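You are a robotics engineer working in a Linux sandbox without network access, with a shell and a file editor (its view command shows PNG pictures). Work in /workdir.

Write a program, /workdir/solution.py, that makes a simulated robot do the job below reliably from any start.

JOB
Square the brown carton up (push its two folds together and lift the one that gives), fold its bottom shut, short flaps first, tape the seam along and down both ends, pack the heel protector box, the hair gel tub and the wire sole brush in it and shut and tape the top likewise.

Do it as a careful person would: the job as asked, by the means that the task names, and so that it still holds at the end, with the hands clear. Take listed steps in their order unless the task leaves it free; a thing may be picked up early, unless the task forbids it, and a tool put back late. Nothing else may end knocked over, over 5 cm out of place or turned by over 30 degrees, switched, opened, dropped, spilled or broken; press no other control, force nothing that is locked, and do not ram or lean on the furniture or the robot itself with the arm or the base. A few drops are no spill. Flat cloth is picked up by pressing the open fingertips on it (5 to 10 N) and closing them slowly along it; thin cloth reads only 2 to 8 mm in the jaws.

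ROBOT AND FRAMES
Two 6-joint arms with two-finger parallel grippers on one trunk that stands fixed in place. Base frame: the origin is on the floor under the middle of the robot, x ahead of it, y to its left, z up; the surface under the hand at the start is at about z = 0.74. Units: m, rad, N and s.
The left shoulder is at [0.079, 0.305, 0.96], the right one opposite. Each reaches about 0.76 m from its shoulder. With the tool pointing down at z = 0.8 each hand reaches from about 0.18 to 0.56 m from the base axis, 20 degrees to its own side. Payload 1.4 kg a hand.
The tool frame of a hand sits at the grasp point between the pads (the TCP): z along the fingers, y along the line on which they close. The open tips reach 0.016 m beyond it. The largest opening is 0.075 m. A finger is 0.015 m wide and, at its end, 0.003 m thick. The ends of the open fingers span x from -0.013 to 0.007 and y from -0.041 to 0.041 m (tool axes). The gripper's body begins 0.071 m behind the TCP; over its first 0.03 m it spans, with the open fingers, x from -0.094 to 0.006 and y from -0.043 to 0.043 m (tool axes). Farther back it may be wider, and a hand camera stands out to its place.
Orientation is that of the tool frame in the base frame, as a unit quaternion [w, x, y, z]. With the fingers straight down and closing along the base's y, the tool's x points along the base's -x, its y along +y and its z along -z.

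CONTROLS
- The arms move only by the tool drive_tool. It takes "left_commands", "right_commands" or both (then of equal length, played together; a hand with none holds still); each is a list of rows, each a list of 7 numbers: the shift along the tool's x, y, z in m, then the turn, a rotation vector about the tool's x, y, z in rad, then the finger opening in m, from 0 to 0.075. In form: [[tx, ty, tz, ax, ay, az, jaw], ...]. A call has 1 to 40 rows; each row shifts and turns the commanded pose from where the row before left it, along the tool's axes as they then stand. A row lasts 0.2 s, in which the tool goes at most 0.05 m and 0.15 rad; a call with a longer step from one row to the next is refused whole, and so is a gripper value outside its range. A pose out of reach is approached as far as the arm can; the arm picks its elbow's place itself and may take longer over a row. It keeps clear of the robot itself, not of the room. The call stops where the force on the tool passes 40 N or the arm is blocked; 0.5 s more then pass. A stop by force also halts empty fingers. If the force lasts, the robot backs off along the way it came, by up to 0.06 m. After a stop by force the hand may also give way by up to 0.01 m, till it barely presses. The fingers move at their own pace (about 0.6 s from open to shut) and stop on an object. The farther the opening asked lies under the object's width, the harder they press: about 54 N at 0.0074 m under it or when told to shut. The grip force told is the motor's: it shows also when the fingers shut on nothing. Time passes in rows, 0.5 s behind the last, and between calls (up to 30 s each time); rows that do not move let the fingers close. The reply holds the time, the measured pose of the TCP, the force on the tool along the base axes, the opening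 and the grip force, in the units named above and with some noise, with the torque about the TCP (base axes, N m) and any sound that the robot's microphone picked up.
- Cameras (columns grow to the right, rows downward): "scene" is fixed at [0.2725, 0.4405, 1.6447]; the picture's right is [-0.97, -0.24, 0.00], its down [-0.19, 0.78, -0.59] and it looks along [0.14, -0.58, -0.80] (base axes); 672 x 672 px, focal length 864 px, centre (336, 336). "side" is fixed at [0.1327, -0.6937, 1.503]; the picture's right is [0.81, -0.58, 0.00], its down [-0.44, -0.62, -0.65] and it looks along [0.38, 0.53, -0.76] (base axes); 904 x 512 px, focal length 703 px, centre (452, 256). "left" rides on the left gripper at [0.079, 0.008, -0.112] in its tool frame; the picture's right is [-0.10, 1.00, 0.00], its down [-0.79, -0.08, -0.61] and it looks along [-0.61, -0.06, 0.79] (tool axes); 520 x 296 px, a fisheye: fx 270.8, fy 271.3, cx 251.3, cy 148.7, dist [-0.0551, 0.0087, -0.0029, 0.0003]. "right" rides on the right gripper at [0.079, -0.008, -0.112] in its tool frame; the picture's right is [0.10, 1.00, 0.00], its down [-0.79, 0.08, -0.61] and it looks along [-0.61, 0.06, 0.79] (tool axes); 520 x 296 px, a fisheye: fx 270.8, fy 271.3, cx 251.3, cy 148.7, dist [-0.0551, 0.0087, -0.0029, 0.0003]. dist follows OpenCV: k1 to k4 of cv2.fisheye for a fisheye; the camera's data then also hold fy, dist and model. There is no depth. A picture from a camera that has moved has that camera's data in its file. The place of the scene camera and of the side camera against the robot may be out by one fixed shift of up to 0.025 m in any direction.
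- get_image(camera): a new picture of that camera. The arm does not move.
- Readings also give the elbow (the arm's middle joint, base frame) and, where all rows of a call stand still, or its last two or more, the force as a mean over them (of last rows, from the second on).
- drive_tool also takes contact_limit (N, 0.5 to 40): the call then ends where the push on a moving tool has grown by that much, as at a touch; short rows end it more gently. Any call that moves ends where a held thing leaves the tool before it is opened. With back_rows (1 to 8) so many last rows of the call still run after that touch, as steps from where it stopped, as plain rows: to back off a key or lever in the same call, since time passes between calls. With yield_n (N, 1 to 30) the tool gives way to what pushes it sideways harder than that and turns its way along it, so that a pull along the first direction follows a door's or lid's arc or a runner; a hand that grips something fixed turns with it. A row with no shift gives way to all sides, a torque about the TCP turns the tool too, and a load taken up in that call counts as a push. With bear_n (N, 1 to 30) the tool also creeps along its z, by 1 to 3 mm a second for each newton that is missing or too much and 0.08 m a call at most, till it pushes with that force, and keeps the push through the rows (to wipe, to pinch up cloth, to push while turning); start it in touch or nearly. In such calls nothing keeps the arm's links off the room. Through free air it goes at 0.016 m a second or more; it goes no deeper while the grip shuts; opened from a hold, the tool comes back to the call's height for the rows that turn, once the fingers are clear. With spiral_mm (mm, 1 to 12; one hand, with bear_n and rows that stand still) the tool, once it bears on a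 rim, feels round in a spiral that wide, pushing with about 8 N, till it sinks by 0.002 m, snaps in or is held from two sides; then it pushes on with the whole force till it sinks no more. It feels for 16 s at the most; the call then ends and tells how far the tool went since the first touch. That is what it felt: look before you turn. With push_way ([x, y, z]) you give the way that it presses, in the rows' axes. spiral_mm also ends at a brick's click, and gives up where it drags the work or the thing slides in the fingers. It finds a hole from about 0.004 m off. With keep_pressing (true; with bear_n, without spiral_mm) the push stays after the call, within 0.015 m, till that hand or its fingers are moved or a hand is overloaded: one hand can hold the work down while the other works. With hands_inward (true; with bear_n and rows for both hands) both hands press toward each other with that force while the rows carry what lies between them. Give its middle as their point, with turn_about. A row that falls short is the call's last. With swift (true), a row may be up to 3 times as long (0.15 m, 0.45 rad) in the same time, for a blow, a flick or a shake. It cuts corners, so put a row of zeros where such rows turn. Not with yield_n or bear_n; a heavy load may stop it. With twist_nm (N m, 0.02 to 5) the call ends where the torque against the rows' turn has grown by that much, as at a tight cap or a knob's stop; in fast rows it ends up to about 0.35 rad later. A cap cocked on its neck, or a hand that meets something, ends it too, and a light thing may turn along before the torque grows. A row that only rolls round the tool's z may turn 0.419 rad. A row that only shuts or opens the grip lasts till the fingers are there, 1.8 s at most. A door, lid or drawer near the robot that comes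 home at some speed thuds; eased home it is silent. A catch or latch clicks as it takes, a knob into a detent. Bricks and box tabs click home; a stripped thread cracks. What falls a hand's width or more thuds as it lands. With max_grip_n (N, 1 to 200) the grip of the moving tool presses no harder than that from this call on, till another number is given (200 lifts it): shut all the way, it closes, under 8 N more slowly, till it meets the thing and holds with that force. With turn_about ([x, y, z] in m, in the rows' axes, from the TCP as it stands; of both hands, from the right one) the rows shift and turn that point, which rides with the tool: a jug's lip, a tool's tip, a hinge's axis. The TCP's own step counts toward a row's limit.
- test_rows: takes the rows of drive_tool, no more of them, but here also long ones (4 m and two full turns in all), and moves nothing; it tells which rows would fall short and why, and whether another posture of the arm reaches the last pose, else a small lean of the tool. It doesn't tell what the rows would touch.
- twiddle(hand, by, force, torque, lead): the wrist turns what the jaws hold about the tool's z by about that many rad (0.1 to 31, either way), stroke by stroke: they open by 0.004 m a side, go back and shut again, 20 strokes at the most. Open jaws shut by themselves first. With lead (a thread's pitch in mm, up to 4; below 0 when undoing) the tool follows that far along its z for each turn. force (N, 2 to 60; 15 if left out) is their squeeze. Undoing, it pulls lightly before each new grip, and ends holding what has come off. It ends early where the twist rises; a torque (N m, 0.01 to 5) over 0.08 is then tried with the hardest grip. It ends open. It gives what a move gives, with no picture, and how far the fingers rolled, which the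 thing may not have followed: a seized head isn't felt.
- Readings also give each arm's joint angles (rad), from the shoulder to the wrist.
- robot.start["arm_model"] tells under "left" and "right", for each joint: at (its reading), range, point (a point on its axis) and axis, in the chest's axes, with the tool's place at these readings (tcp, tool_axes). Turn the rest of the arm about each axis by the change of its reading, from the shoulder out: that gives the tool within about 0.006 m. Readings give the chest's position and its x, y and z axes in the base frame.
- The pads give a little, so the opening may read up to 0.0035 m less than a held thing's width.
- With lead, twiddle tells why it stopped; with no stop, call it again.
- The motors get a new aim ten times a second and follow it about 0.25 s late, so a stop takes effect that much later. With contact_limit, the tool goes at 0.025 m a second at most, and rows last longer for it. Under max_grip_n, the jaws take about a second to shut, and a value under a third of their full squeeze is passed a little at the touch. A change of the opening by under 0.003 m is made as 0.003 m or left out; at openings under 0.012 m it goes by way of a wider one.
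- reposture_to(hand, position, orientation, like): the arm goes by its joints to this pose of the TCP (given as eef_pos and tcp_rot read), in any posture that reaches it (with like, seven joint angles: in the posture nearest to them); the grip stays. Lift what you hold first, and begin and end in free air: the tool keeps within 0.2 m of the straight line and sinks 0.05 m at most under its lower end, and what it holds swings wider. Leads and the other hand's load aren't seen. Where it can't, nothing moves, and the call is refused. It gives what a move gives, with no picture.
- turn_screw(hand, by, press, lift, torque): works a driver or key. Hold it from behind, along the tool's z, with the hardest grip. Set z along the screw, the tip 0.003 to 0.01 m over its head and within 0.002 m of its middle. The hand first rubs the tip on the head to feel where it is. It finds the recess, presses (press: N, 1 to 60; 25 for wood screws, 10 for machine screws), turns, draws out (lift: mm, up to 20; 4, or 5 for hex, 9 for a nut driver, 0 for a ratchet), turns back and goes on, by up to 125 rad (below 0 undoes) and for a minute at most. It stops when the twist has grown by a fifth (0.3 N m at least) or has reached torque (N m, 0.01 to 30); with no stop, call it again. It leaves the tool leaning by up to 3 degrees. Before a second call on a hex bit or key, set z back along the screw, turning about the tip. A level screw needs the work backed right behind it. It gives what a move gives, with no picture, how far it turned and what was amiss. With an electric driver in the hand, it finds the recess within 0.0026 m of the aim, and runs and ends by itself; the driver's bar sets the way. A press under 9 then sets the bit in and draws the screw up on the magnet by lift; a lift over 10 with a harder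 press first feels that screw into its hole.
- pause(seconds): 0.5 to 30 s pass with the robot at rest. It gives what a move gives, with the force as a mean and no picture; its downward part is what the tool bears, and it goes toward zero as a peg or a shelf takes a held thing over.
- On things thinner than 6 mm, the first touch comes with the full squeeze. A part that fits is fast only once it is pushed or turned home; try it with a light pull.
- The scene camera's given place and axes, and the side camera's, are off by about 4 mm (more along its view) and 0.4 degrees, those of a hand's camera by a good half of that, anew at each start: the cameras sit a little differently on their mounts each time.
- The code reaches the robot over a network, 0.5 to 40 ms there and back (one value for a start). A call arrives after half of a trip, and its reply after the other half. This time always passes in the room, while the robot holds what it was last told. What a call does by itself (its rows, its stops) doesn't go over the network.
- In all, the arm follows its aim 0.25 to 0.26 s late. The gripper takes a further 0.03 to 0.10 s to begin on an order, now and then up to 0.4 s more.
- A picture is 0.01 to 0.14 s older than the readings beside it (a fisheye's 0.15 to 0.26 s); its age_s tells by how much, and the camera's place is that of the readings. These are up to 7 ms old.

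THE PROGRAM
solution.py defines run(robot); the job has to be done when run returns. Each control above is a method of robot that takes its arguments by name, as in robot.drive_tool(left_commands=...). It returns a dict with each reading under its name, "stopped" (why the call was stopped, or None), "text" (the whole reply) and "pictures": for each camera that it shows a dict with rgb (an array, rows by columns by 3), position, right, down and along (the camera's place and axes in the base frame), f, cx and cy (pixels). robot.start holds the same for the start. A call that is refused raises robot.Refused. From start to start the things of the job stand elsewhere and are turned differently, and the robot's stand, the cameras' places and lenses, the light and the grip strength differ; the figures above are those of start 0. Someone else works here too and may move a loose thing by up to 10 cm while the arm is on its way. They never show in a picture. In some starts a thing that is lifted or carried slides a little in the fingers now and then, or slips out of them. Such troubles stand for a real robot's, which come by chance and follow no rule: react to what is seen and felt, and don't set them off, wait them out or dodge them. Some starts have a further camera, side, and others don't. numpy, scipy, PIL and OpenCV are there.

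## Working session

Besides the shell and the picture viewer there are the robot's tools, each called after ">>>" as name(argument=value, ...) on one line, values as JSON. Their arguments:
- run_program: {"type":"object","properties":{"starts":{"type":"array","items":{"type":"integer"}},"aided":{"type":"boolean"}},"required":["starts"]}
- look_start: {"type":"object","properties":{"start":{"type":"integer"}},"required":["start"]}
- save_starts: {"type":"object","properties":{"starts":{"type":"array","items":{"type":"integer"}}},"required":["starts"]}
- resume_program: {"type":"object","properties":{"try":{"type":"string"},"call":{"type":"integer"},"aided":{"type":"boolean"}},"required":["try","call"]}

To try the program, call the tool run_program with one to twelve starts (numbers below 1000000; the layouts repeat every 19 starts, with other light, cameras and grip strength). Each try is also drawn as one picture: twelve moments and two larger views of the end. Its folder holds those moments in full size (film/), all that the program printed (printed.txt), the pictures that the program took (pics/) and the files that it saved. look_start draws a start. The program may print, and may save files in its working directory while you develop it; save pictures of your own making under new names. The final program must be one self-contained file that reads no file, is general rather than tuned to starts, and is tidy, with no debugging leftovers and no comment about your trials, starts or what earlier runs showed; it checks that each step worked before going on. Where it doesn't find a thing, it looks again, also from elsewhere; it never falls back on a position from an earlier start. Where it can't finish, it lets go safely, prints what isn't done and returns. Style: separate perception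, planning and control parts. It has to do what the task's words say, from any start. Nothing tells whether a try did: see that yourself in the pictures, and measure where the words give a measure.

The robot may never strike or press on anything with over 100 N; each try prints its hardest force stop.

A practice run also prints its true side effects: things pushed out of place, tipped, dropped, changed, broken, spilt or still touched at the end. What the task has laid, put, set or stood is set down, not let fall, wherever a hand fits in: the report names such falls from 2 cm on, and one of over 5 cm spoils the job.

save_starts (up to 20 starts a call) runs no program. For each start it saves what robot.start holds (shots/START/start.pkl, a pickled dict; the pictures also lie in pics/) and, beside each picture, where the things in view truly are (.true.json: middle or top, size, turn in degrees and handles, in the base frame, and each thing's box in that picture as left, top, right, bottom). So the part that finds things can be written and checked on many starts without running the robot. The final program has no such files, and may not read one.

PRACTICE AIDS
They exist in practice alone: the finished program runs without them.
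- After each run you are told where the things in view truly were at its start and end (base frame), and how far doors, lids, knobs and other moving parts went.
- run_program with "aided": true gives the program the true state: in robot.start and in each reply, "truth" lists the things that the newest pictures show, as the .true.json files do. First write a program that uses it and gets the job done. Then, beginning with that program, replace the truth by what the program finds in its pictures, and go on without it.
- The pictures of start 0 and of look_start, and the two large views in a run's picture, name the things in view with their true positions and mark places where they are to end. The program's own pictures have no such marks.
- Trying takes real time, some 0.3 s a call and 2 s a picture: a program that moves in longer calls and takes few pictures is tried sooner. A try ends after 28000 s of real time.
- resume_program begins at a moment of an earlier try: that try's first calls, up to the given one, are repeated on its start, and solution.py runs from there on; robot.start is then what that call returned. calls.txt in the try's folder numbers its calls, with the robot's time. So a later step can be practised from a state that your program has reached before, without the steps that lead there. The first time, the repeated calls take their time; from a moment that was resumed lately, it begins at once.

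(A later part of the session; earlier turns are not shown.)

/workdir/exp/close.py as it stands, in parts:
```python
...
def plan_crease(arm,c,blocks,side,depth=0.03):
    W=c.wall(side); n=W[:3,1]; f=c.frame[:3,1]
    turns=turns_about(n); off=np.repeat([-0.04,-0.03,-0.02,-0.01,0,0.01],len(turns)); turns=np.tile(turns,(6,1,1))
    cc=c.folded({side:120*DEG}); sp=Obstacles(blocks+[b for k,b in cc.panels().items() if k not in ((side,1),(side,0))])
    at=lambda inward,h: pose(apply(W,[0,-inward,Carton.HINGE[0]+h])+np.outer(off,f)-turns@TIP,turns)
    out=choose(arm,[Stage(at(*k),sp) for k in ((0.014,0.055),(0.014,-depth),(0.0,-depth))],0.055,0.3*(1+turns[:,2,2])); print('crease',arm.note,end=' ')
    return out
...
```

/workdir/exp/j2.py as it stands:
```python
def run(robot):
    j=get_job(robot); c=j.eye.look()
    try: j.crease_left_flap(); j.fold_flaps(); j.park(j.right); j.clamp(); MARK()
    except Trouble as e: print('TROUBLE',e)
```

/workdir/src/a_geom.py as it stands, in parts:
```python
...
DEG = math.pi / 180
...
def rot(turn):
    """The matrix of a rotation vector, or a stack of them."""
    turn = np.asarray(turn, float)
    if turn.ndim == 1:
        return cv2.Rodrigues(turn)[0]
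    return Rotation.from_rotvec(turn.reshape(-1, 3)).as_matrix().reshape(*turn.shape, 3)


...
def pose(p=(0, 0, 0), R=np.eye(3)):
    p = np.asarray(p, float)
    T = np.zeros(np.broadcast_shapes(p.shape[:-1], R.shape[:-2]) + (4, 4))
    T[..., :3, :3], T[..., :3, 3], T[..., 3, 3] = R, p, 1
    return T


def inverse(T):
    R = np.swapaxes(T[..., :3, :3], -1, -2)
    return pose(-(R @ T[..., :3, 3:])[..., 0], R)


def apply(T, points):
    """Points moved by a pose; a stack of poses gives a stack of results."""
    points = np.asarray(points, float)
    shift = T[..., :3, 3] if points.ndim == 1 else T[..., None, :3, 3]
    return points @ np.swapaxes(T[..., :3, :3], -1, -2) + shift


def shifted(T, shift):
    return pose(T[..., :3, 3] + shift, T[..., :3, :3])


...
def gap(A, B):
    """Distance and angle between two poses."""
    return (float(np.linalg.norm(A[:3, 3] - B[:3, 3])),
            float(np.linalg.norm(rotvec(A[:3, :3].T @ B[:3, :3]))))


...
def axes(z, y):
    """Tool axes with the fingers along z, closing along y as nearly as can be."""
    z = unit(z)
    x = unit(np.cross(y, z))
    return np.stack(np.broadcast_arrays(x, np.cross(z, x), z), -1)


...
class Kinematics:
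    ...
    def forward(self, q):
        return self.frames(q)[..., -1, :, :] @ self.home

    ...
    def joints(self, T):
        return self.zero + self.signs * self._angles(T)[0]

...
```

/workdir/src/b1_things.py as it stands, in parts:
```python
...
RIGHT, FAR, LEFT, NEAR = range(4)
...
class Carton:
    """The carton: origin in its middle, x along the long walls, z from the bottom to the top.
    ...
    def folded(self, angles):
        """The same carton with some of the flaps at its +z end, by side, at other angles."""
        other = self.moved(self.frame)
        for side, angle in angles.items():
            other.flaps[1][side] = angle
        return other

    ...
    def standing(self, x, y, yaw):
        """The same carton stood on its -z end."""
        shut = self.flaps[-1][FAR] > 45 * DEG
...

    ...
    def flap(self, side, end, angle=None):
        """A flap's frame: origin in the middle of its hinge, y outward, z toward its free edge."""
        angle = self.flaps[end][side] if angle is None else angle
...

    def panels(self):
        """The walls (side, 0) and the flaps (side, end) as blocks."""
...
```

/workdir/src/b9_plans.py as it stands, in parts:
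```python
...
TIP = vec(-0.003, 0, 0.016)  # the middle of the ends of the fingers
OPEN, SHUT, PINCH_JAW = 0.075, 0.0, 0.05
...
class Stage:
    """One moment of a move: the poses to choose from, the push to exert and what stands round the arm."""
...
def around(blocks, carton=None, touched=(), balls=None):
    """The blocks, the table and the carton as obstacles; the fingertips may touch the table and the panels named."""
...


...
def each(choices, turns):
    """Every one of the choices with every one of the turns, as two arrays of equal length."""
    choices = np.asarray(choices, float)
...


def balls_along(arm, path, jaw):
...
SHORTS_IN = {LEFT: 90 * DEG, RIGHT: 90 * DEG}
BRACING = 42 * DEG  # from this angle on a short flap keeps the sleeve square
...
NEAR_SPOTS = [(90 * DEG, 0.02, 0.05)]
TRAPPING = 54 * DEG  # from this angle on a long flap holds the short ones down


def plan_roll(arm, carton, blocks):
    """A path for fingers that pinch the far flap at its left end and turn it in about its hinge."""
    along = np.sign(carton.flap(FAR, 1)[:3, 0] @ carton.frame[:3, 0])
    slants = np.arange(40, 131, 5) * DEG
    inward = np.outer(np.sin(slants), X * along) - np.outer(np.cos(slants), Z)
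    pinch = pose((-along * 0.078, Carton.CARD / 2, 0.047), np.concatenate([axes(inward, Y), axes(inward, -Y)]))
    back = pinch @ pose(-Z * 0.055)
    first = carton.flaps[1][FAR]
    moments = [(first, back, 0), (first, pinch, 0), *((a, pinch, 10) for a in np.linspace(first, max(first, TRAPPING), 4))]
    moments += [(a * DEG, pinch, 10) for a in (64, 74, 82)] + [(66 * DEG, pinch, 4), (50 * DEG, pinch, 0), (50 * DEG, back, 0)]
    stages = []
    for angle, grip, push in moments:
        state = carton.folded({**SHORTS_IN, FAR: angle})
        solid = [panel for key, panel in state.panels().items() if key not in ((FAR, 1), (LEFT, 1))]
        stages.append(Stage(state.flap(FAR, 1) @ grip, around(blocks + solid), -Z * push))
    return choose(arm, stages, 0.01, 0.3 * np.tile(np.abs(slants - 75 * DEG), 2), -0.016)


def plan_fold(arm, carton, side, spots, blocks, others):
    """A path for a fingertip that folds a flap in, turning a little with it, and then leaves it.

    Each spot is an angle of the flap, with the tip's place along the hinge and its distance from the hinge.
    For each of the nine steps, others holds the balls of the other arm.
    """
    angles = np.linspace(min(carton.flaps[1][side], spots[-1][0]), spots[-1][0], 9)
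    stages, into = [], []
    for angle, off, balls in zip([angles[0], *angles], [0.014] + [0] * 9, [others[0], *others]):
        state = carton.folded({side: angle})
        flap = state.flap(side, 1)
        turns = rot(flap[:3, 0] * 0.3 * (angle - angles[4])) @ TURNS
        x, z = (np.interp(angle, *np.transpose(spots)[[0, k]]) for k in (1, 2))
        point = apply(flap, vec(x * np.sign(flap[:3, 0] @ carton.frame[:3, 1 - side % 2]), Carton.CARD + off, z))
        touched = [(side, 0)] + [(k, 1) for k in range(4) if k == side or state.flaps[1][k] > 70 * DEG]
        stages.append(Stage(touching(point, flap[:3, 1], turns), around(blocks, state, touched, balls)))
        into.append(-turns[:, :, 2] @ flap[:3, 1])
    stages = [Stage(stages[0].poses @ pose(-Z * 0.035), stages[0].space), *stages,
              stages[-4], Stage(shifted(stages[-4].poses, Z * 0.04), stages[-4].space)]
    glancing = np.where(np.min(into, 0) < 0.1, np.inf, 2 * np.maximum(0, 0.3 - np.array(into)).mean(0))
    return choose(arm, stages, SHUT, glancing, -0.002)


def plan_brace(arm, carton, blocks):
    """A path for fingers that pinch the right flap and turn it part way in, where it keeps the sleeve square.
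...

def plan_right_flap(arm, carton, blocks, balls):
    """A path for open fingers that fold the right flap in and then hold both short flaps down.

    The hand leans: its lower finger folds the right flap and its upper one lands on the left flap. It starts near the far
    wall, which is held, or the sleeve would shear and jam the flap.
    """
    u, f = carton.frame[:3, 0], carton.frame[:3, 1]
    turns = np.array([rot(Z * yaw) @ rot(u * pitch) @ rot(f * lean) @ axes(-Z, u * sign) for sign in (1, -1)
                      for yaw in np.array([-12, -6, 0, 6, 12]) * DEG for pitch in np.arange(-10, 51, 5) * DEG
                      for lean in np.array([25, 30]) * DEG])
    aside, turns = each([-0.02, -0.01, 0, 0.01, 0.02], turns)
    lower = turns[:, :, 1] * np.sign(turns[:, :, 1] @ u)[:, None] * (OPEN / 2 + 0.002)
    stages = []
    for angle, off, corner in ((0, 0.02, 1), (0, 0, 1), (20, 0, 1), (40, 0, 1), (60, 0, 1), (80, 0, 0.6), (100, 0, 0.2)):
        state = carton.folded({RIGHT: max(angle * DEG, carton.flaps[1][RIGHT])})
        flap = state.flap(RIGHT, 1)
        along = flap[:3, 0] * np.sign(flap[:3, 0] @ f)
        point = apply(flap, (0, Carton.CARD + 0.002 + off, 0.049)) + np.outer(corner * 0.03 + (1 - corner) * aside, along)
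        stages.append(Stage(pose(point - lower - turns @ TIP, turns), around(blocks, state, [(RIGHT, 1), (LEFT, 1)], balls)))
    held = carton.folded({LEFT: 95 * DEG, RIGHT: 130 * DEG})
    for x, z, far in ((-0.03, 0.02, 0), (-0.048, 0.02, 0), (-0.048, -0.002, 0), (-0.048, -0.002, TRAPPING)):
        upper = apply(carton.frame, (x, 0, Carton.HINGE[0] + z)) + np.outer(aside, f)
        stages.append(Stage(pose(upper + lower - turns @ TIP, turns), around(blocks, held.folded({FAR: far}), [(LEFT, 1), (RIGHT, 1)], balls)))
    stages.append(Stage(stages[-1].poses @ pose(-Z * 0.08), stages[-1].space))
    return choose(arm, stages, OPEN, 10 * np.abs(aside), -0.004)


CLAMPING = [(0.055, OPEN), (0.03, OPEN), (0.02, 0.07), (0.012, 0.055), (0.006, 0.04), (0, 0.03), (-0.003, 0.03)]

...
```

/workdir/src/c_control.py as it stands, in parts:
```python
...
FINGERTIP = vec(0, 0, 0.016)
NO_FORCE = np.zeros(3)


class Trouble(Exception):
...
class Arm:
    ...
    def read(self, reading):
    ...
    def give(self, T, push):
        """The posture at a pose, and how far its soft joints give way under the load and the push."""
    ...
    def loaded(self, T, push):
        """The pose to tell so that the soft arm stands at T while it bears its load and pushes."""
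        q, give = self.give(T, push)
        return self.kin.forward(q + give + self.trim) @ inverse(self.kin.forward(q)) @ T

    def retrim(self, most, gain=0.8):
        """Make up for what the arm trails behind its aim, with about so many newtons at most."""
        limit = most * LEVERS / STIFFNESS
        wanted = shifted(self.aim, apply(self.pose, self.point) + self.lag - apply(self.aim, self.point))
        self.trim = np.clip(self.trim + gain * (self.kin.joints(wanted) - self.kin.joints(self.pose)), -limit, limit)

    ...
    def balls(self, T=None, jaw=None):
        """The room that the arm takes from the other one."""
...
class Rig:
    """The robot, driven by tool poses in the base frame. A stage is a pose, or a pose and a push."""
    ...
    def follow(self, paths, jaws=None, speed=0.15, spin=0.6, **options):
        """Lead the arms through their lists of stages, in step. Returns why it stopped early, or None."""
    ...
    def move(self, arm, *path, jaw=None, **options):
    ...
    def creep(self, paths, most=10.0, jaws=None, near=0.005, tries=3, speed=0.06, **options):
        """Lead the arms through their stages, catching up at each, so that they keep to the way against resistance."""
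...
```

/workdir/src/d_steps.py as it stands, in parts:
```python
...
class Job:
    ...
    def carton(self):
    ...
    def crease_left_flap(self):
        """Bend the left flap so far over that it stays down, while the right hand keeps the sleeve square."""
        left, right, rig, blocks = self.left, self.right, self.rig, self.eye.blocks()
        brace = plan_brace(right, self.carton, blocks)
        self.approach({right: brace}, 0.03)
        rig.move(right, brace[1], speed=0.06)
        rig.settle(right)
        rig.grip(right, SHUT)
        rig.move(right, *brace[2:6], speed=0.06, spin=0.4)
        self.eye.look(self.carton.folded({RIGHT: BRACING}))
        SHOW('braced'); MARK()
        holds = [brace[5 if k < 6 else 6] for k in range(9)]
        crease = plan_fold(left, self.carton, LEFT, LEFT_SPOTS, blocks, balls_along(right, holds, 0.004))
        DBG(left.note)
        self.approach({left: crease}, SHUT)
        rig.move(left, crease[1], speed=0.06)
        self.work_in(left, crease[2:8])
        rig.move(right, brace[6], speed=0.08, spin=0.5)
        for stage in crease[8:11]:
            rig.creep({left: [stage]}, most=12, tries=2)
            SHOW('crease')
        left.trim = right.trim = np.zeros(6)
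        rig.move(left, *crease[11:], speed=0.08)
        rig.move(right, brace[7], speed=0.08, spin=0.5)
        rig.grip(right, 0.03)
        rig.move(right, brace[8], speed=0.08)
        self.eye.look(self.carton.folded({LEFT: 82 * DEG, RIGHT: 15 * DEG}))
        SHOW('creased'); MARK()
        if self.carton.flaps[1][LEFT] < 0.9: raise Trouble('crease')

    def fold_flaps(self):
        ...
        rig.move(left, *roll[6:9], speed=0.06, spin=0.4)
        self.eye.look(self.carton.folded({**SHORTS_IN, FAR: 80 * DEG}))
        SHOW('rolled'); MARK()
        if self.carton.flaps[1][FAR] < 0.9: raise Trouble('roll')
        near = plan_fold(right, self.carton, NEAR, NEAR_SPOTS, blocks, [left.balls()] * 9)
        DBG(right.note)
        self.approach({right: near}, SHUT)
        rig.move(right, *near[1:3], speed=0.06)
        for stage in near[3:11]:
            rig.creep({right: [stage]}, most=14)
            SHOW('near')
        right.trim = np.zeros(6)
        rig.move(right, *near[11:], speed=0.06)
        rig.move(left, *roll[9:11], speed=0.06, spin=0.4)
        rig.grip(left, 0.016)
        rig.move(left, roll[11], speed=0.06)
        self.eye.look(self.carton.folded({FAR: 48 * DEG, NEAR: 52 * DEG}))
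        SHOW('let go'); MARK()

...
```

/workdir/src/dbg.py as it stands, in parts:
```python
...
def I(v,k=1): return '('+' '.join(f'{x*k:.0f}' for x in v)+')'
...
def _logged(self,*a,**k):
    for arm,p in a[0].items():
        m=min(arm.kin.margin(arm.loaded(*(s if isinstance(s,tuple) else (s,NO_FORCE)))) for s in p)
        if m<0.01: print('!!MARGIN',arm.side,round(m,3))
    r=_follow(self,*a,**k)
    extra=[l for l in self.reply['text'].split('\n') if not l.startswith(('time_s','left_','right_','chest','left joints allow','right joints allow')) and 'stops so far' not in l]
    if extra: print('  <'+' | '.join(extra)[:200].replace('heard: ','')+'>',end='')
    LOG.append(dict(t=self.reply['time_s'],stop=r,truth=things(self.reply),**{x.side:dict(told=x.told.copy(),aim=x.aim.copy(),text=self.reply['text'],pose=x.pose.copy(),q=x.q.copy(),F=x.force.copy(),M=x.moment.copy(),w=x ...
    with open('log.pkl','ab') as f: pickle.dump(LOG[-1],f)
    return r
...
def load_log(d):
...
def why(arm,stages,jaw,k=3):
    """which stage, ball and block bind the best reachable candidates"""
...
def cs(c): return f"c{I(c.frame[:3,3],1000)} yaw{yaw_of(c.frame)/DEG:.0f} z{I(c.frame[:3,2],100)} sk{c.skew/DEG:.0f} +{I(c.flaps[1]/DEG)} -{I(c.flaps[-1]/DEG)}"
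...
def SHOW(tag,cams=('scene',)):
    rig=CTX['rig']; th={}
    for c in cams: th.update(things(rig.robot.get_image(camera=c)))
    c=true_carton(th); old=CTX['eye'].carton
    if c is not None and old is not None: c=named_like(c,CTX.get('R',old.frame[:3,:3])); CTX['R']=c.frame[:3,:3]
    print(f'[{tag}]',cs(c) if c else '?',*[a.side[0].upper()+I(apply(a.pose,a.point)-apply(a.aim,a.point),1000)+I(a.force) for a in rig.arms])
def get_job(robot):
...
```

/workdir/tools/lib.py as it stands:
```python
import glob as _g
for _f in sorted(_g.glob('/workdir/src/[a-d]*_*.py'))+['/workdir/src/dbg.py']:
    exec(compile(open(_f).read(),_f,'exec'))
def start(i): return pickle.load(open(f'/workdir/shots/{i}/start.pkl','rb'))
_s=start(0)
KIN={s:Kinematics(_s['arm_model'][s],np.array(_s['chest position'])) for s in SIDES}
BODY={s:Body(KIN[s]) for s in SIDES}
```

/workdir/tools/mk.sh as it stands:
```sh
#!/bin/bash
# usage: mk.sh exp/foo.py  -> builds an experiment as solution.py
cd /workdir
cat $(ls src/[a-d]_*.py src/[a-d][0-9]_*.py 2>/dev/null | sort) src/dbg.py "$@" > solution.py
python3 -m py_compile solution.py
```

```bash
cd /workdir && python3 - <<'E'
s=open('src/c_control.py').read()
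s=s.replace('''        q, give = self.give(T, push)
        return self.kin.forward(q + give + self.trim) @ inverse(self.kin.forward(q)) @ T
''','''        q, give = self.give(T, push)
        behind = (T if gap(T, self.pose)[0] < 0.04 else self.aim)[:3, 3] - self.pose[:3, 3]
        for share in np.arange(1.0, 0.0, -0.04):
            told = self.kin.forward(q + share * (give + self.trim)) @ inverse(self.kin.forward(q)) @ T
            if np.linalg.norm(told[:3, 3] - T[:3, 3] + behind) < MAX_STRAIN:
                break
        return told
''').replace('''NO_FORCE = np.zeros(3)
''','''NO_FORCE = np.zeros(3)
MAX_STRAIN = 0.114  # an arm that trails its command by much more counts as blocked
''')
open('src/c_control.py','w').write(s)
s=open('src/d_steps.py').read()
s=s.replace('''        for stage in crease[8:11]:
            rig.creep({left: [stage]}, most=12, tries=2)
            SHOW('crease')
        left.trim = right.trim = np.zeros(6)
        rig.move(left, *crease[11:], speed=0.08)
''','''        rig.creep({left: crease[8:11]}, most=12, tries=3, near=0.008)
        SHOW('crease')
        left.trim = right.trim = np.zeros(6)
        rig.move(left, *crease[11:], shifted(crease[-1][0], -self.carton.frame[:3, 0] * 0.07), speed=0.08)
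        SHOW('L off')
''')
s=s.replace('''        for stage in near[3:11]:
            rig.creep({right: [stage]}, most=14)
''','''        for stage in near[3:11]:
            rig.creep({right: [stage], left: [roll[8]]}, most=12, near=0.008)
''').replace('''        right.trim = np.zeros(6)
        rig.move(right, *near[11:], speed=0.06)''','''        left.trim = right.trim = np.zeros(6)
        rig.follow({right: near[11:], left: [roll[8]]}, speed=0.06)''')
open('src/d_steps.py','w').write(s)
s=open('src/b9_plans.py').read()
s=s.replace("*((a, pinch, 10) for a in np.linspace(first, max(first, TRAPPING), 4))]","*((a, pinch, 8) for a in np.linspace(first, max(first, TRAPPING), 4))]").replace("[(a * DEG, pinch, 10) for a in (64, 74, 82)]","[(a * DEG, pinch, 8) for a in (64, 74, 82)]")
open('src/b9_plans.py','w').write(s)
s=open('src/dbg.py').read()
s=s.replace('''print(f'[{tag}]',cs(c) if c else '?',''','''print(f'[{tag}]',cs(c).replace('z(0 0 100)','').replace('-0 ','0 ').replace('-0)','0)').replace('z(0 0 100)','').split(' -(')[0] if c else '?',''')
s=s.replace("""' | '.join(extra)[:200].replace('heard: ','')""","""' | '.join(extra).replace('heard: ','').replace('; the commanded pose is now the measured one','').replace('stopped in ','')[:150]""")
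open('src/dbg.py','w').write(s)
E
tools/mk.sh exp/j2.py
```

```text
(no output)
```

>>> resume_program(try="060_start0", call=97, aided=true)

```text
start 0: the program ran to its end; ended at 158 s after 85 calls; force stops 0; side effects: carton left bottom is still touched; carton back bottom is still touched; carton right bottom is still touched; picture: runs/061_start0/film.png
truly, at the start (base frame, m): brown carton middle [0.43, -0.27, 0.742], turned -58.0 degrees; heel protector box middle [0.326, 0.103, 0.764], turned -165.0 degrees; brown carton inside top [0.394, -0.292, 0.808], turned -58.0 degrees; hair gel tub middle [0.406, 0.044, 0.766], turned -168.0 degrees; wire sole brush middle [0.383, -0.042, 0.761], turned -171.0 degrees; brown carton front bottom flap middle [0.361, -0.312, 0.742], turned to 0.0 degrees (shut 90.0, open 0.0); brown carton left bottom flap middle [0.346, -0.28, 0.748], turned to 0.0 degrees (shut 90.0, open 0.0); brown carton back bottom flap middle [0.429, -0.423, 0.75], turned to 0.0 degrees (shut 90.0, open 0.0); brown carton left wall middle [0.412, -0.24, 0.748], turned to 2.0 degrees (shut 90.0, open 0.0); brown carton back wall middle [0.498, -0.381, 0.75], turned to 178.0 degrees (shut 90.0, open 0.0); brown carton left top flap middle [0.478, -0.199, 0.748], turned to 0.0 degrees (shut 90.0, open 0.0); brown carton front top flap middle [0.499, -0.227, 0.742], turned to 0.0 degrees (shut 90.0, open 0.0); brown carton back top flap middle [0.567, -0.338, 0.75], turned to 0.0 degrees (shut 90.0, open 0.0); red tape gun middle [0.46, -0.673, 0.769], turned 5.0 degrees; goods board middle [0.366, 0.038, 0.744], turned -168.0 degrees; carton leaflet middle [0.785, -0.317, 0.873], turned -107.0 degrees
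truly, at the end (base frame, m): brown carton middle [0.376, -0.285, 0.854], turned -52.0 degrees; heel protector box middle [0.326, 0.103, 0.764], turned -165.0 degrees; hair gel tub middle [0.406, 0.044, 0.766], turned -168.0 degrees; wire sole brush middle [0.379, -0.013, 0.761], turned -175.0 degrees; brown carton back bottom flap middle [0.485, -0.209, 0.935], turned to 2.0 degrees (shut 90.0, open 0.0); brown carton right bottom flap middle [0.475, -0.3, 0.89], turned to 103.4 degrees (shut 90.0, open 0.0); brown carton left bottom flap middle [0.387, -0.192, 0.906], turned to 75.8 degrees (shut 90.0, open 0.0); brown carton back wall middle [0.485, -0.208, 0.854], turned to 93.1 degrees (shut 90.0, open 0.0); brown carton front bottom flap middle [0.375, -0.285, 0.935], turned to -1.4 degrees (shut 90.0, open 0.0); brown carton left wall middle [0.368, -0.166, 0.854], turned to 86.9 degrees (shut 90.0, open 0.0); brown carton right wall middle [0.493, -0.327, 0.854], turned to 86.9 degrees (shut 90.0, open 0.0); brown carton back top flap middle [0.485, -0.208, 0.773], turned to 0.9 degrees (shut 90.0, open 0.0); brown carton front top flap middle [0.376, -0.284, 0.773], turned to 0.9 degrees (shut 90.0, open 0.0); brown carton right top flap middle [0.493, -0.327, 0.776], turned to -0.0 degrees (shut 90.0, open 0.0); brown carton left top flap middle [0.369, -0.166, 0.777], turned to 1.1 degrees (shut 90.0, open 0.0); goods board middle [0.366, 0.038, 0.744], turned -168.0 degrees
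truly, parts that move: brown carton front bottom flap turns from 90 (shut) to 0 (open) degrees: 0 at the start, -7.2 to 0 on the way, -1.4 at the end; brown carton left bottom flap turns from 90 (shut) to 0 (open) degrees: 0 at the start, 0 to 130.3 on the way, 75.8 at the end; brown carton back bottom flap turns from 90 (shut) to 0 (open) degrees: 0 at the start, -3.6 to 2 on the way, 2 at the end; brown carton left wall turns from 90 (shut) to 0 (open) degrees: 2 at the start, 2 to 87.1 on the way, 86.9 at the end; brown carton back wall turns from 90 (shut) to 0 (open) degrees: 178 at the start, 92.9 to 178 on the way, 93.1 at the end; brown carton left top flap turns from 90 (shut) to 0 (open) degrees: 0 at the start, 0 to 1.2 on the way, 1.1 at the end; brown carton front top flap turns from 90 (shut) to 0 (open) degrees: 0 at the start, -0.3 to 1.5 on the way, 0.9 at the end; brown carton back top flap turns from 90 (shut) to 0 (open) degrees: 0 at the start, 0 to 3.3 on the way, 0.9 at the end
resume at [88.      0.4269 -0.1425  0.9872  0.2397 -0.5483  0.9977] nearest 0.0015620499351813898
[braced] c(390 -229 854) yaw-46  sk8 +(40 -3 0 0) L(3 -4 1)(1 -2 1) R(1 5 0)(0 -0 4)
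MARK  t 99.5 call 109
(0.31, 0.0042, 0.0042)
[work] c(391 -229 854) yaw-46  sk7 +(40 -3 0 0) L(-1 0 1)(-2 3 0) R(1 5 -0)(-1 -0 4)
[work] c(392 -234 854) yaw-47  sk8 +(41 -3 12 0) L(-4 3 -6)(-4 5 -0) R(0 0 -0)(2 -1 3)
[work] c(392 -238 854) yaw-47  sk8 +(42 -4 28 -1) L(-3 -1 2)(-7 7 1) R(1 -4 -0)(1 -3 2)
[work] c(392 -238 854) yaw-47  sk8 +(42 -4 44 -4) L(-4 -1 5)(-8 13 3) R(1 -5 -0)(1 -3 1)
[work] c(394 -243 855) yaw-49 z(1 1 100) sk7 +(43 -2 60 -7) L(1 -3 9)(-8 12 5) R(1 -10 -0)(2 -6 -0)
  <row 2 (left hand): the arm was blocked>[work] c(400 -245 855) yaw-52 z(-1 1 100) sk4 +(43 -2 74 -2) L(0 0 0)(0 0 1) R(3 -17 2)(1 -0 -1)
  <row 1 (left hand): the arm was blocked>[crease] c(398 -245 854) yaw-53  sk3 +(17 -2 112 -2) L(0 0 0)(-0 -0 -0) R(-2 -18 -1)(-1 1 -0)
[L off] c(398 -244 854) yaw-53  sk3 +(17 -2 70 -2) L(-7 9 -10)(5 -4 1) R(-2 -18 -1)(0 -0 1)
[creased] c(424 -243 854) yaw-52  sk4 +(18 -1 70 -1) L(-7 9 -11)(2 -1 1) R(9 -14 23)(-1 -0 -2)
MARK  t 129.5 call 144
[pinch] c(428 -242 854) yaw-50  sk4 +(18 1 70 -1) L(-5 6 -12)(0 -0 9) R(9 -13 24)(0 -0 -1)
MARK  t 138.9 call 153
(0.35, -0.0026, -0.0012)
[short] c(428 -242 854) yaw-50  sk4 +(18 1 70 -1) L(-4 7 -12)(-1 2 11) R(1 -0 5)(2 -1 3)
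[short] c(429 -244 854) yaw-50  sk4 +(24 1 70 -1) L(-2 4 -12)(-4 4 13) R(2 -0 1)(-8 2 -3)
[short] c(431 -246 854) yaw-51  sk4 +(39 1 70 -1) L(0 2 -12)(-5 7 12) R(6 -5 1)(4 -5 2)
[short] c(431 -245 854) yaw-50  sk4 +(45 1 70 -1) L(-0 1 -12)(-6 8 13) R(10 -9 8)(2 -6 4)
[short] c(432 -245 854) yaw-50  sk4 +(53 0 70 -1) L(-0 1 -12)(-6 8 13) R(16 -6 17)(4 -8 5)
[short] c(432 -245 854) yaw-50  sk4 +(58 0 70 -1) L(-0 1 -12)(-9 13 12) R(21 -2 30)(5 -8 9)
[short] c(432 -246 854) yaw-51  sk3 +(60 0 70 -1) L(-0 1 -12)(-9 12 12) R(28 -6 32)(4 -6 10)
[short] c(432 -246 854) yaw-51  sk3 +(64 0 70 -1) L(0 1 -12)(-10 13 10) R(38 -18 29)(9 -6 8)
[short] c(431 -247 854) yaw-52  sk3 +(103 2 76 -1) L(0 -0 -12)(-10 14 10) R(16 -3 18)(9 -10 6)
TROUBLE jam
```

```bash
cd /workdir && head -20 $(ls -d runs/* | tail -1)/printed.txt | cut -c1-150
```

```text
resume at [88.      0.4269 -0.1425  0.9872  0.2397 -0.5483  0.9977] nearest 0.0015620499351813898
[braced] c(390 -229 854) yaw-46  sk8 +(40 -3 0 0) L(3 -4 1)(1 -2 1) R(1 5 0)(0 -0 4)
MARK  t 99.5 call 109
(0.31, 0.0042, 0.0042)
[work] c(391 -229 854) yaw-46  sk7 +(40 -3 0 0) L(-1 0 1)(-2 3 0) R(1 5 -0)(-1 -0 4)
[work] c(392 -234 854) yaw-47  sk8 +(41 -3 12 0) L(-4 3 -6)(-4 5 -0) R(0 0 -0)(2 -1 3)
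[work] c(392 -238 854) yaw-47  sk8 +(42 -4 28 -1) L(-3 -1 2)(-7 7 1) R(1 -4 -0)(1 -3 2)
[work] c(392 -238 854) yaw-47  sk8 +(42 -4 44 -4) L(-4 -1 5)(-8 13 3) R(1 -5 -0)(1 -3 1)
[work] c(394 -243 855) yaw-49 z(1 1 100) sk7 +(43 -2 60 -7) L(1 -3 9)(-8 12 5) R(1 -10 -0)(2 -6 -0)
  <row 2 (left hand): the arm was blocked>[work] c(400 -245 855) yaw-52 z(-1 1 100) sk4 +(43 -2 74 -2) L(0 0 0)(0 0 1) R(3 -17 2)(1 -0 -1)
  <row 1 (left hand): the arm was blocked>[crease] c(398 -245 854) yaw-53  sk3 +(17 -2 112 -2) L(0 0 0)(-0 -0 -0) R(-2 -18 -1)(-1 1 -0)
[L off] c(398 -244 854) yaw-53  sk3 +(17 -2 70 -2) L(-7 9 -10)(5 -4 1) R(-2 -18 -1)(0 -0 1)
[creased] c(424 -243 854) yaw-52  sk4 +(18 -1 70 -1) L(-7 9 -11)(2 -1 1) R(9 -14 23)(-1 -0 -2)
MARK  t 129.5 call 144
[pinch] c(428 -242 854) yaw-50  sk4 +(18 1 70 -1) L(-5 6 -12)(0 -0 9) R(9 -13 24)(0 -0 -1)
MARK  t 138.9 call 153
(0.35, -0.0026, -0.0012)
[short] c(428 -242 854) yaw-50  sk4 +(18 1 70 -1) L(-4 7 -12)(-1 2 11) R(1 -0 5)(2 -1 3)
[short] c(429 -244 854) yaw-50  sk4 +(24 1 70 -1) L(-2 4 -12)(-4 4 13) R(2 -0 1)(-8 2 -3)
[short] c(431 -246 854) yaw-51  sk4 +(39 1 70 -1) L(0 2 -12)(-5 7 12) R(6 -5 1)(4 -5 2)
```

```bash
cd /workdir && cat > tmp/t.py <<'E'
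exec(open('/workdir/tools/lib.py').read())
for d in ('061_start0','057_start0','054_start0','027_start15'):
  lg=load_log('runs/'+d)
  for i,e in enumerate(lg):
    if any(x['stop'] for x in lg[i:i+4]):
        s=[x['stop'] for x in lg[i:i+4] if x['stop']][0]; s='left' if 'left' in s else 'right'
        l=e[s]; print(d[:3],e['t'],s[0],I(l['pose'][:3,3],1000),'off',I(l['told'][:3,3]-l['pose'][:3,3],1000),I(np.multiply(gap(l['told'],l['pose']),(1000,1/DEG))),I((KIN[s].joints(l['told'])-l['q'])/DEG),I(l['F']),(e['stop'] or '')[:50])
E
python3 tmp/t.py
```

```text
061 112.0 l (366 -180 930) off (-1 12 -47) (49 6) (-0 4 0 1 1 0) (-8 9 8) 
061 113.3 l (366 -183 922) off (-12 26 -67) (73 11) (-0 4 2 4 1 1) (-7 11 12) 
061 114.0 l (366 -182 922) off (-17 31 -72) (80 13) (-0 4 2 6 1 1) (-1 3 10) 
061 115.4 l (371 -187 931) off (0 0 0) (0 0) (0 -0 -0 -0 -0 -0) (0 0 1) stopped in row 2 (left hand): the arm was blocked;
061 119.3 l (367 -183 922) off (-13 17 -40) (46 8) (-0 2 1 4 -0 1) (3 -4 5) 
061 120.6 l (359 -174 890) off (-21 27 -45) (57 11) (-0 2 1 7 -0 1) (2 -1 8) 
061 121.3 l (360 -171 888) off (-24 29 -45) (58 11) (0 2 1 7 -0 1) (-2 1 5) 
061 122.5 l (367 -183 901) off (0 0 0) (0 0) (-0 -0 -0 0 0 -0) (-0 -0 -0) stopped in row 1 (left hand): the arm was blocked;
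057 116.4 l (362 -188 931) off (-32 30 -93) (103 16) (-0 6 3 5 -6 -1) (-7 10 16) 
057 117.3 l (361 -188 930) off (-41 41 -107) (121 19) (-0 7 4 7 -6 -1) (-5 9 18) 
057 118.1 l (360 -188 929) off (-46 47 -108) (126 21) (-0 7 4 8 -6 -1) (-4 7 18) 
057 119.5 l (373 -190 939) off (0 0 0) (0 0) (-0 0 -0 0 -0 0) (-0 1 2) stopped in row 2 (left hand): the arm was blocked;
054 146.7 l (406 -130 948) off (-25 -9 -62) (67 17) (2 5 0 5 -6 -8) (-6 17 12) 
054 149.4 l (386 -160 958) off (-5 20 -71) (74 15) (-0 4 1 7 -0 -5) (-4 9 11) 
054 150.5 l (386 -162 959) off (-4 23 -73) (76 15) (-0 4 1 8 1 -5) (-3 5 11) 
054 153.8 l (352 -199 988) off (0 0 0) (0 0) (-0 -0 -0 0 -0 -0) (1 1 -0) stopped in row 11 (left hand): the arm was blocked
027 182.0 r (523 -79 951) off (-52 -23 -27) (63 14) (0 1 2 11 1 -2) (3 3 1) 
027 185.3 r (482 -97 934) off (-39 -18 -21) (48 11) (0 1 2 7 1 -1) (3 2 3) 
027 188.6 r (472 -100 932) off (-57 -29 -26) (69 17) (0 2 3 11 1 -2) (13 7 9) 
027 191.7 r (455 -106 924) off (0 0 0) (0 0) (-0 -0 0 -0 -0 -0) (7 3 6) out of reach
027 193.9 l (430 -96 907) off (0 0 0) (0 0) (0 -0 0 -0 0 -0) (-1 0 -1) stopped in row 1 (left hand): the arm was blocked 
```

```bash
cd /workdir && python3 - <<'E'
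s=open('src/b9_plans.py').read()
a=s.index("def plan_roll("); b=s.index("def plan_fold(")
s=s[:a]+'''def plan_roll(arm, carton, side, blocks):
    """A path for fingers that pinch a long flap at its left end, turn it in about its hinge and let it come back."""
    along = np.sign(carton.flap(side, 1)[:3, 0] @ carton.frame[:3, 0])
    slants = np.arange(40, 131, 5) * DEG
    inward = np.outer(np.sin(slants), X * along) - np.outer(np.cos(slants), Z)
    pinch = pose((-along * 0.078, Carton.CARD / 2, 0.047), np.concatenate([axes(inward, Y), axes(inward, -Y)]))
    back = pinch @ pose(-Z * 0.055)
    first = carton.flaps[1][side]
    moments = [(first, back, 0), (first, pinch, 0), *((a, pinch, 7) for a in np.linspace(first, max(first, TRAPPING), 3))]
    moments += [(a * DEG, pinch, 7) for a in (56, 70, 84)] + [(66 * DEG, pinch, 4), (48 * DEG, pinch, 0), (48 * DEG, back, 0)]
    stages = []
    for angle, grip, push in moments:
        state = carton.folded({**SHORTS_IN, side: angle})
        solid = [panel for key, panel in state.panels().items() if key not in ((side, 1), (LEFT, 1))]
        stages.append(Stage(state.flap(side, 1) @ grip, around(blocks + solid), -Z * push))
    return choose(arm, stages, 0.01, 0.3 * np.tile(np.abs(slants - 75 * DEG), 2), -0.016)


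'''+s[b:]
s=s.replace("TRAPPING = 54 * DEG  # from this angle on a long flap holds the short ones down","TRAPPING = 42 * DEG  # from this angle on a long flap holds the short ones down")
s=s.replace("for pitch in np.arange(-10, 51, 5) * DEG","for pitch in np.arange(-30, 51, 5) * DEG")
s=s.replace("np.outer(corner * 0.03 + (1 - corner) * aside, along)","np.outer(corner * -0.01 + (1 - corner) * aside, along)")
s=s.replace("for x, z, far in","for x, z, near in").replace("held.folded({FAR: far})","held.folded({NEAR: near})").replace("each([-0.02, -0.01, 0, 0.01, 0.02], turns)","each([-0.01, 0, 0.01, 0.02, 0.03], turns)")
open('src/b9_plans.py','w').write(s)
E
cat > tmp/t.py <<'E'
exec(open('/workdir/tools/lib.py').read())
class Rb: start=start(15)
rig=Rig(Rb); L,R=rig.arms
_ch=choose
def choose(arm,stages,jaw,*a):
    r=_ch(arm,stages,jaw,*a)
    if r is None: why(arm,stages,jaw,1)
    return r
for x,y,yaw in ((0.395,-0.228,-46),(0.40,-0.22,-56),(0.42,-0.245,-52),(0.41,-0.21,-65)):
    c=Carton(np.eye(4),3*DEG).standing(x,y,yaw*DEG).folded({LEFT:80*DEG,RIGHT:15*DEG})
    p=plan_roll(L,c,NEAR,[]); print(yaw,'near',L.note,I(p[1][0][:3,2]@c.frame[:3,:3],100),end=' ')
    h=plan_right_flap(R,c,[],np.vstack(balls_along(L,p[2:5:2],0.004))); print('hold',R.note,h and I(h[9][0][:3,2]@c.frame[:3,:3],100),h and I(apply(inverse(c.frame),apply(h[9][0],TIP)),1000),end=' ')
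    c2=c.folded({**SHORTS_IN,NEAR:46*DEG})
    p=plan_roll(L,c2,FAR,[]); print('far',L.note,end=' ')
    h=plan_fold(R,c2,NEAR,NEAR_SPOTS,[],[np.vstack(balls_along(L,p[2:8:5],0.004))]*9); print('press',R.note,h and I(h[10][0][:3,2]@c.frame[:3,:3],100))
E
python3 tmp/t.py
```

```text
-46 near (0.19, -0.0039, -0.0032) (97 0 -26) hold (0.22, -0.0034, -0.0034) (-32 53 -78) (-11 1 28) far (0.29, -0.0089, -0.0058) press (0.31, 0.0377, 0.0459) (-33 54 -77)
-56 near (0.22, -0.0038, -0.0032) (97 0 -26) hold (0.41, -0.0034, -0.0034) (-32 53 -78) (-11 1 28) far (0.3, -0.0102, -0.0066) press (0.73, 0.0419, 0.0458) (-11 61 -78)
-52 near (0.3, -0.0039, -0.0032) (97 0 -26) hold (0.25, -0.0034, -0.0034) (-32 53 -78) (-11 1 28) far (0.28, -0.0076, -0.0058) press (0.75, 0.0428, 0.0458) (-6 62 -78)
-65 near (0.29, -0.0038, -0.0032) (97 0 -26) hold (0.57, -0.0034, -0.0034) (-32 53 -78) (-11 1 28) far (0.32, -0.0108, -0.0065) press (0.55, 0.0405, 0.0459) (13 61 -78)
```

```bash
cd /workdir && cat src/b8_space.py | sed -n 1,95p
```

```text
# =============================================================================
# Planning: the room that the arms need
# =============================================================================

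class Body:
    """The links and the hand of one arm as balls: rows of x, y, z and radius."""

    UPRIGHT = vec(0, 0, math.pi / 2, 0, math.pi / 2, 0)
    # Link, and the ball's place ahead of and above the shoulder in the upright posture.
    LINKS = [(0, 0, 0, 0.05), (1, 0, 0.09, 0.04), (1, 0, 0.18, 0.04), (1, 0, 0.264, 0.052), (2, 0.05, 0.315, 0.048),
             (2, 0.11, 0.324, 0.036), (2, 0.155, 0.324, 0.036), (2, 0.2, 0.324, 0.036), (2, 0.245, 0.324, 0.046),
             (3, 0.315, 0.372, 0.038), (4, 0.319, 0.324, 0.038)]
    PALM = ([(-0.044, 0, -0.128, 0.033), (0.08, 0, -0.114, 0.018), (0.045, 0, -0.12, 0.008), (0.015, 0, -0.125, 0.008)]
            + [(x, y, -0.084, 0.019) for x in (-0.077, -0.044, -0.011) for y in (-0.026, 0, 0.026)])
    FINGER = np.array([(-0.003, 0.002, 0.011, 0.005), (-0.004, 0.003, 0.0, 0.007), (-0.008, 0.005, -0.015, 0.009),
                       (-0.009, 0.007, -0.033, 0.011), (-0.026, 0.007, -0.036, 0.011), (-0.012, 0.009, -0.056, 0.013),
                       (-0.04, 0.009, -0.056, 0.013), (-0.068, 0.009, -0.06, 0.013)])
    ENDS = 8  # so many of the last balls are the slim ends of the two fingers
    GUARD = vec(*[0.008] * 9, 0.026, 0.01)  # the robot keeps its links so much farther from the other arm

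    def __init__(self, kin):
        self.kin = kin
        back = [inverse(T) for T in kin.frames(self.UPRIGHT)]
        shoulder = apply(inverse(back[0]), kin.points[1])
        self.owner = [link[0] for link in self.LINKS]
        self.centres = np.array([(*apply(back[i], shoulder + vec(x, 0, z)), 1) for i, x, z, _ in self.LINKS])
        self.radii = [link[3] for link in self.LINKS]

    def hand(self, jaw):
        fingers = np.stack([(self.FINGER + vec(0, jaw / 2, 0, 0)) * vec(1, s, 1, 1) for s in (1, -1)], 1)
        return np.vstack([self.PALM, fingers[::-1].reshape(-1, 4)])

    def balls(self, q, held):
        """The arm's balls in a posture, followed by those that ride on the tool."""
        frames = self.kin.frames(q)
        links = (frames[..., self.owner, :, :] @ self.centres[:, :, None])[..., 0]
        links[..., 3] = self.radii
        return np.concatenate([links, placed(frames[..., -1, :, :] @ self.kin.home, held)], -2)


def placed(T, balls):
    balls = np.asarray(balls, float).reshape(-1, 4)
    centres = apply(T, balls[:, :3])
    return np.concatenate([centres, np.broadcast_to(balls[:, 3:], centres.shape[:-1] + (1,))], -1)


def guarded(balls):
    """An arm's balls as large as the other arm has to take them."""
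    balls = balls.copy()
    balls[..., :len(Body.GUARD), 3] += Body.GUARD
    return balls


def apart(a, b):
    """The least distance between two sets of balls."""
    p, q = a[..., :3], b[..., :3]
    squares = (p * p).sum(-1)[..., None] + (q * q).sum(-1)[..., None, :] - 2 * p @ np.swapaxes(q, -1, -2)
    return (np.sqrt(np.maximum(squares, 0)) - a[..., :, None, 3] - b[..., None, :, 3]).min((-1, -2))


class Obstacles:
    """Blocks to keep clear of, blocks that the fingertips may touch, and perhaps the other arm's balls."""

    ARM_GAP = 0.006

    def __init__(self, blocks, balls=None, touched=()):
        self.count = len(blocks)
        blocks = [*blocks, *touched]
        back = inverse(np.array([b.frame for b in blocks]))
        self.turns, self.shifts = back[:, :3, :3].reshape(-1, 3).T, back[:, :3, 3].ravel()
        self.halves = np.array([b.half for b in blocks]).ravel()
        self.balls = balls

    def distances(self, balls):
        """Rows for the balls, columns for the blocks."""
        d = np.abs(balls[..., :3] @ self.turns + self.shifts) - self.halves
        x, y, z = d[..., 0::3], d[..., 1::3], d[..., 2::3]
        outside = np.sqrt(np.maximum(x, 0) ** 2 + np.maximum(y, 0) ** 2 + np.maximum(z, 0) ** 2)
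        d = outside + np.minimum(np.maximum(np.maximum(x, y), z), 0) - balls[..., 3:]
        d[..., -Body.ENDS:, self.count:] = np.inf
        return d

    def room(self, balls):
        room = self.distances(balls).min((-1, -2))
        return room if self.balls is None else np.minimum(room, apart(guarded(balls), self.balls) - self.ARM_GAP)


def find_route(body, held, obstacles, start, goal, wanted=0.03):
    """Postures that lead from one posture to another with room to spare, or None."""
    kin = body.kin
    low, high = np.minimum(kin.limits[:, 0] + 0.1, np.minimum(start, goal)), np.maximum(kin.limits[:, 1] - 0.1, np.maximum(start, goal))
    low[2] = min(0.5, start[2], goal[2])
    weights = vec(0.45, 0.45, 0.35, 0.2, 0.17, 0.08)
```

```bash
cd /workdir && python3 - <<'E'
s=open('src/b8_space.py').read()
a=s.index("    FINGER = np.array("); b=s.index("    GUARD =")
s=s[:a]+'''    FINGER = np.array([(-0.003, 0.002, 0.011, 0.005), (-0.0035, 0.0025, 0.0055, 0.006), (-0.004, 0.003, 0.0, 0.007),
                       (-0.006, 0.004, -0.0075, 0.008), (-0.008, 0.005, -0.015, 0.009), (-0.0085, 0.006, -0.024, 0.01),
                       (-0.009, 0.007, -0.033, 0.011), (-0.026, 0.007, -0.036, 0.011), (-0.0105, 0.008, -0.045, 0.012),
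                       (-0.012, 0.009, -0.056, 0.013), (-0.04, 0.009, -0.056, 0.013), (-0.068, 0.009, -0.06, 0.013)])
    ENDS = 14  # so many of the last balls are the slim ends of the two fingers
'''+s[b:]
open('src/b8_space.py','w').write(s)
E
python3 tmp/t.py 2>&1 | tail -12 | cut -c1-250
```

```text
-46 near (0.31, -0.0084, -0.0081) (87 0 -50)  z (10 61 -78) x (-68 -53 -50) rooms (39 35 34 28 22 24 14 -0 -0 -6 -6 2) ball,block 25 4 (-6)
hold (0.31, -0.0104, -0.0064) None None far (0.29, -0.0089, -0.008) press (0.31, 0.0377, 0.0445) (-33 54 -77)
-56 near (0.32, -0.0084, -0.0084) (91 -0 -42)  z (13 51 -85) x (-87 -35 -34) rooms (48 37 38 33 29 26 3 -4 -4 -4 -4 1) ball,block 25 4 (-4)
hold (0.3, -0.012, -0.0041) None None far (0.3, -0.0102, -0.008) press (0.73, 0.0419, 0.0442) (-11 61 -78)
-52 near (0.3, -0.0088, -0.0081) (97 0 -26)  z (16 60 -78) x (-73 -46 -50) rooms (39 35 34 28 22 24 14 -0 -0 -6 -6 2) ball,block 25 4 (-6)
hold (0.56, -0.0186, -0.0064) None None far (0.32, -0.0089, -0.008) press (0.75, 0.0422, 0.0443) (-6 62 -78)
-65 near (0.35, -0.0086, -0.0084) (94 0 -34) hold (0.17, -0.0039, -0.0039) (-42 31 -85) (-12 36 27) far (0.32, -0.0108, -0.008) press (0.55, 0.0405, 0.0453) (13 61 -78)
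```

```bash
cd /workdir && cp src/b9_plans.py exp/old_b9_ctx8.py && cp src/d_steps.py exp/old_d_ctx8.py && python3 - <<'E'
s=open('src/b9_plans.py').read()
a=s.index("def plan_right_flap("); b=s.index("CLAMPING =")
s=s[:a]+'''def plan_crease(arm, carton, side, blocks, early, late):
    """A path for open fingers that fold a short flap in and then pinch it against its wall, so that it stays down.

    One finger leads the flap and the other ends up outside the wall. The balls of the other arm are given for the time
    till the flap is level and for the time after.
    """
    wall, f = carton.wall(side), carton.frame[:3, 1]
    out = wall[:3, 1]
    turns = np.array([rot(out * pitch) @ rot(np.cross(Z, out) * lean) @ axes(-Z, out * sign) for sign in (1, -1)
                      for pitch in np.arange(-50, 51, 5) * DEG for lean in np.arange(0, 31, 5) * DEG])
    aside, turns = each(np.arange(-0.02, 0.031, 0.01), turns)
    inward = -turns[:, :, 1] * np.sign(turns[:, :, 1] @ out)[:, None]

    def stage(angle, point, finger, balls):
        state = carton.folded({side: angle})
        poses = pose(point + np.outer(aside, f) - inward * finger - turns @ TIP, turns)
        return Stage(poses, around(blocks, state, [(side, 1)], balls))

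    angles = np.linspace(min(carton.flaps[1][side], 90 * DEG), 90 * DEG, 6)
    stages = [stage(a, apply(carton.flap(side, 1, a), (0, Carton.CARD + off, 0.05)), OPEN / 2 + 0.004, early)
              for a, off in zip([angles[0], *angles], [0.016] + [0] * 6)]
    for angle, depth, finger in ((110, 0.012, OPEN / 2), (130, 0.03, OPEN / 2), (130, -0.09, OPEN / 2)):
        stages.append(stage(angle * DEG, apply(wall, (0, -0.046, Carton.HINGE[0] - depth)), finger, late))
    stages.insert(0, Stage(shifted(stages[0].poses, Z * 0.03 + out * 0.01), stages[0].space))
    return choose(arm, stages, OPEN, 10 * np.abs(aside) + 0.5 * np.abs(inward[:, 2]))


'''+s[b:]
open('src/b9_plans.py','w').write(s)
E
cat > tmp/t.py <<'E'
exec(open('/workdir/tools/lib.py').read())
class Rb: start=start(15)
rig=Rig(Rb); L,R=rig.arms
_ch=choose
def choose(arm,stages,jaw,*a):
    r=_ch(arm,stages,jaw,*a)
    if r is None: why(arm,stages,jaw,1)
    return r
def d(c,h,i): return h and I(h[i][0][:3,2]@c.frame[:3,:3],100)+I(h[i][0][:3,0]@c.frame[:3,:3],100)+I(apply(inverse(c.frame),apply(h[i][0],TIP)),1000)
for x,y,yaw in ((0.395,-0.228,-46),(0.40,-0.22,-56),(0.42,-0.245,-52),(0.41,-0.21,-65)):
    c=Carton(np.eye(4),5*DEG).standing(x,y,yaw*DEG)
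    b=plan_brace(R,c,[])
    h=plan_crease(L,c.folded({RIGHT:BRACING}),LEFT,[],R.balls(b[5][0],0.004),R.balls(b[6][0],0.004)); print(yaw,'L',L.note,d(c,h,9),end=' ')
    c=c.folded({LEFT:80*DEG,RIGHT:15*DEG})
    p=plan_roll(L,c,NEAR,[]); B=L.balls(p[2][0],0.004)
    h=plan_crease(R,c,RIGHT,[],B,B); print('R',R.note,d(c,h,9))
E
python3 tmp/t.py
```

```text
-46 L (0.83, 0.0141, 0.0142) (46 -47 -75)(8 86 -50)(-87 -11 -2) R (0.33, 0.0116, 0.0189) (4 42 -91)(-8 -90 -42)(92 1 14)
-56 L (0.59, 0.0141, 0.0142) (46 -47 -75)(8 86 -50)(-87 -11 -2) R (0.37, 0.0189, 0.0189) (-21 57 -79)(-7 -82 -57)(91 26 6)
-52 L (0.66, 0.0141, 0.0142) (46 -47 -75)(8 86 -50)(-87 -11 -2) R (0.29, 0.0176, 0.0189) (-20 64 -74)(-7 -76 -64)(91 37 7)
-65 L (0.26, 0.0141, 0.0142) (46 -47 -75)(8 86 -50)(-87 -11 -2) R (0.53, 0.0189, 0.0189) (-21 57 -79)(-7 -82 -57)(91 26 6)
```

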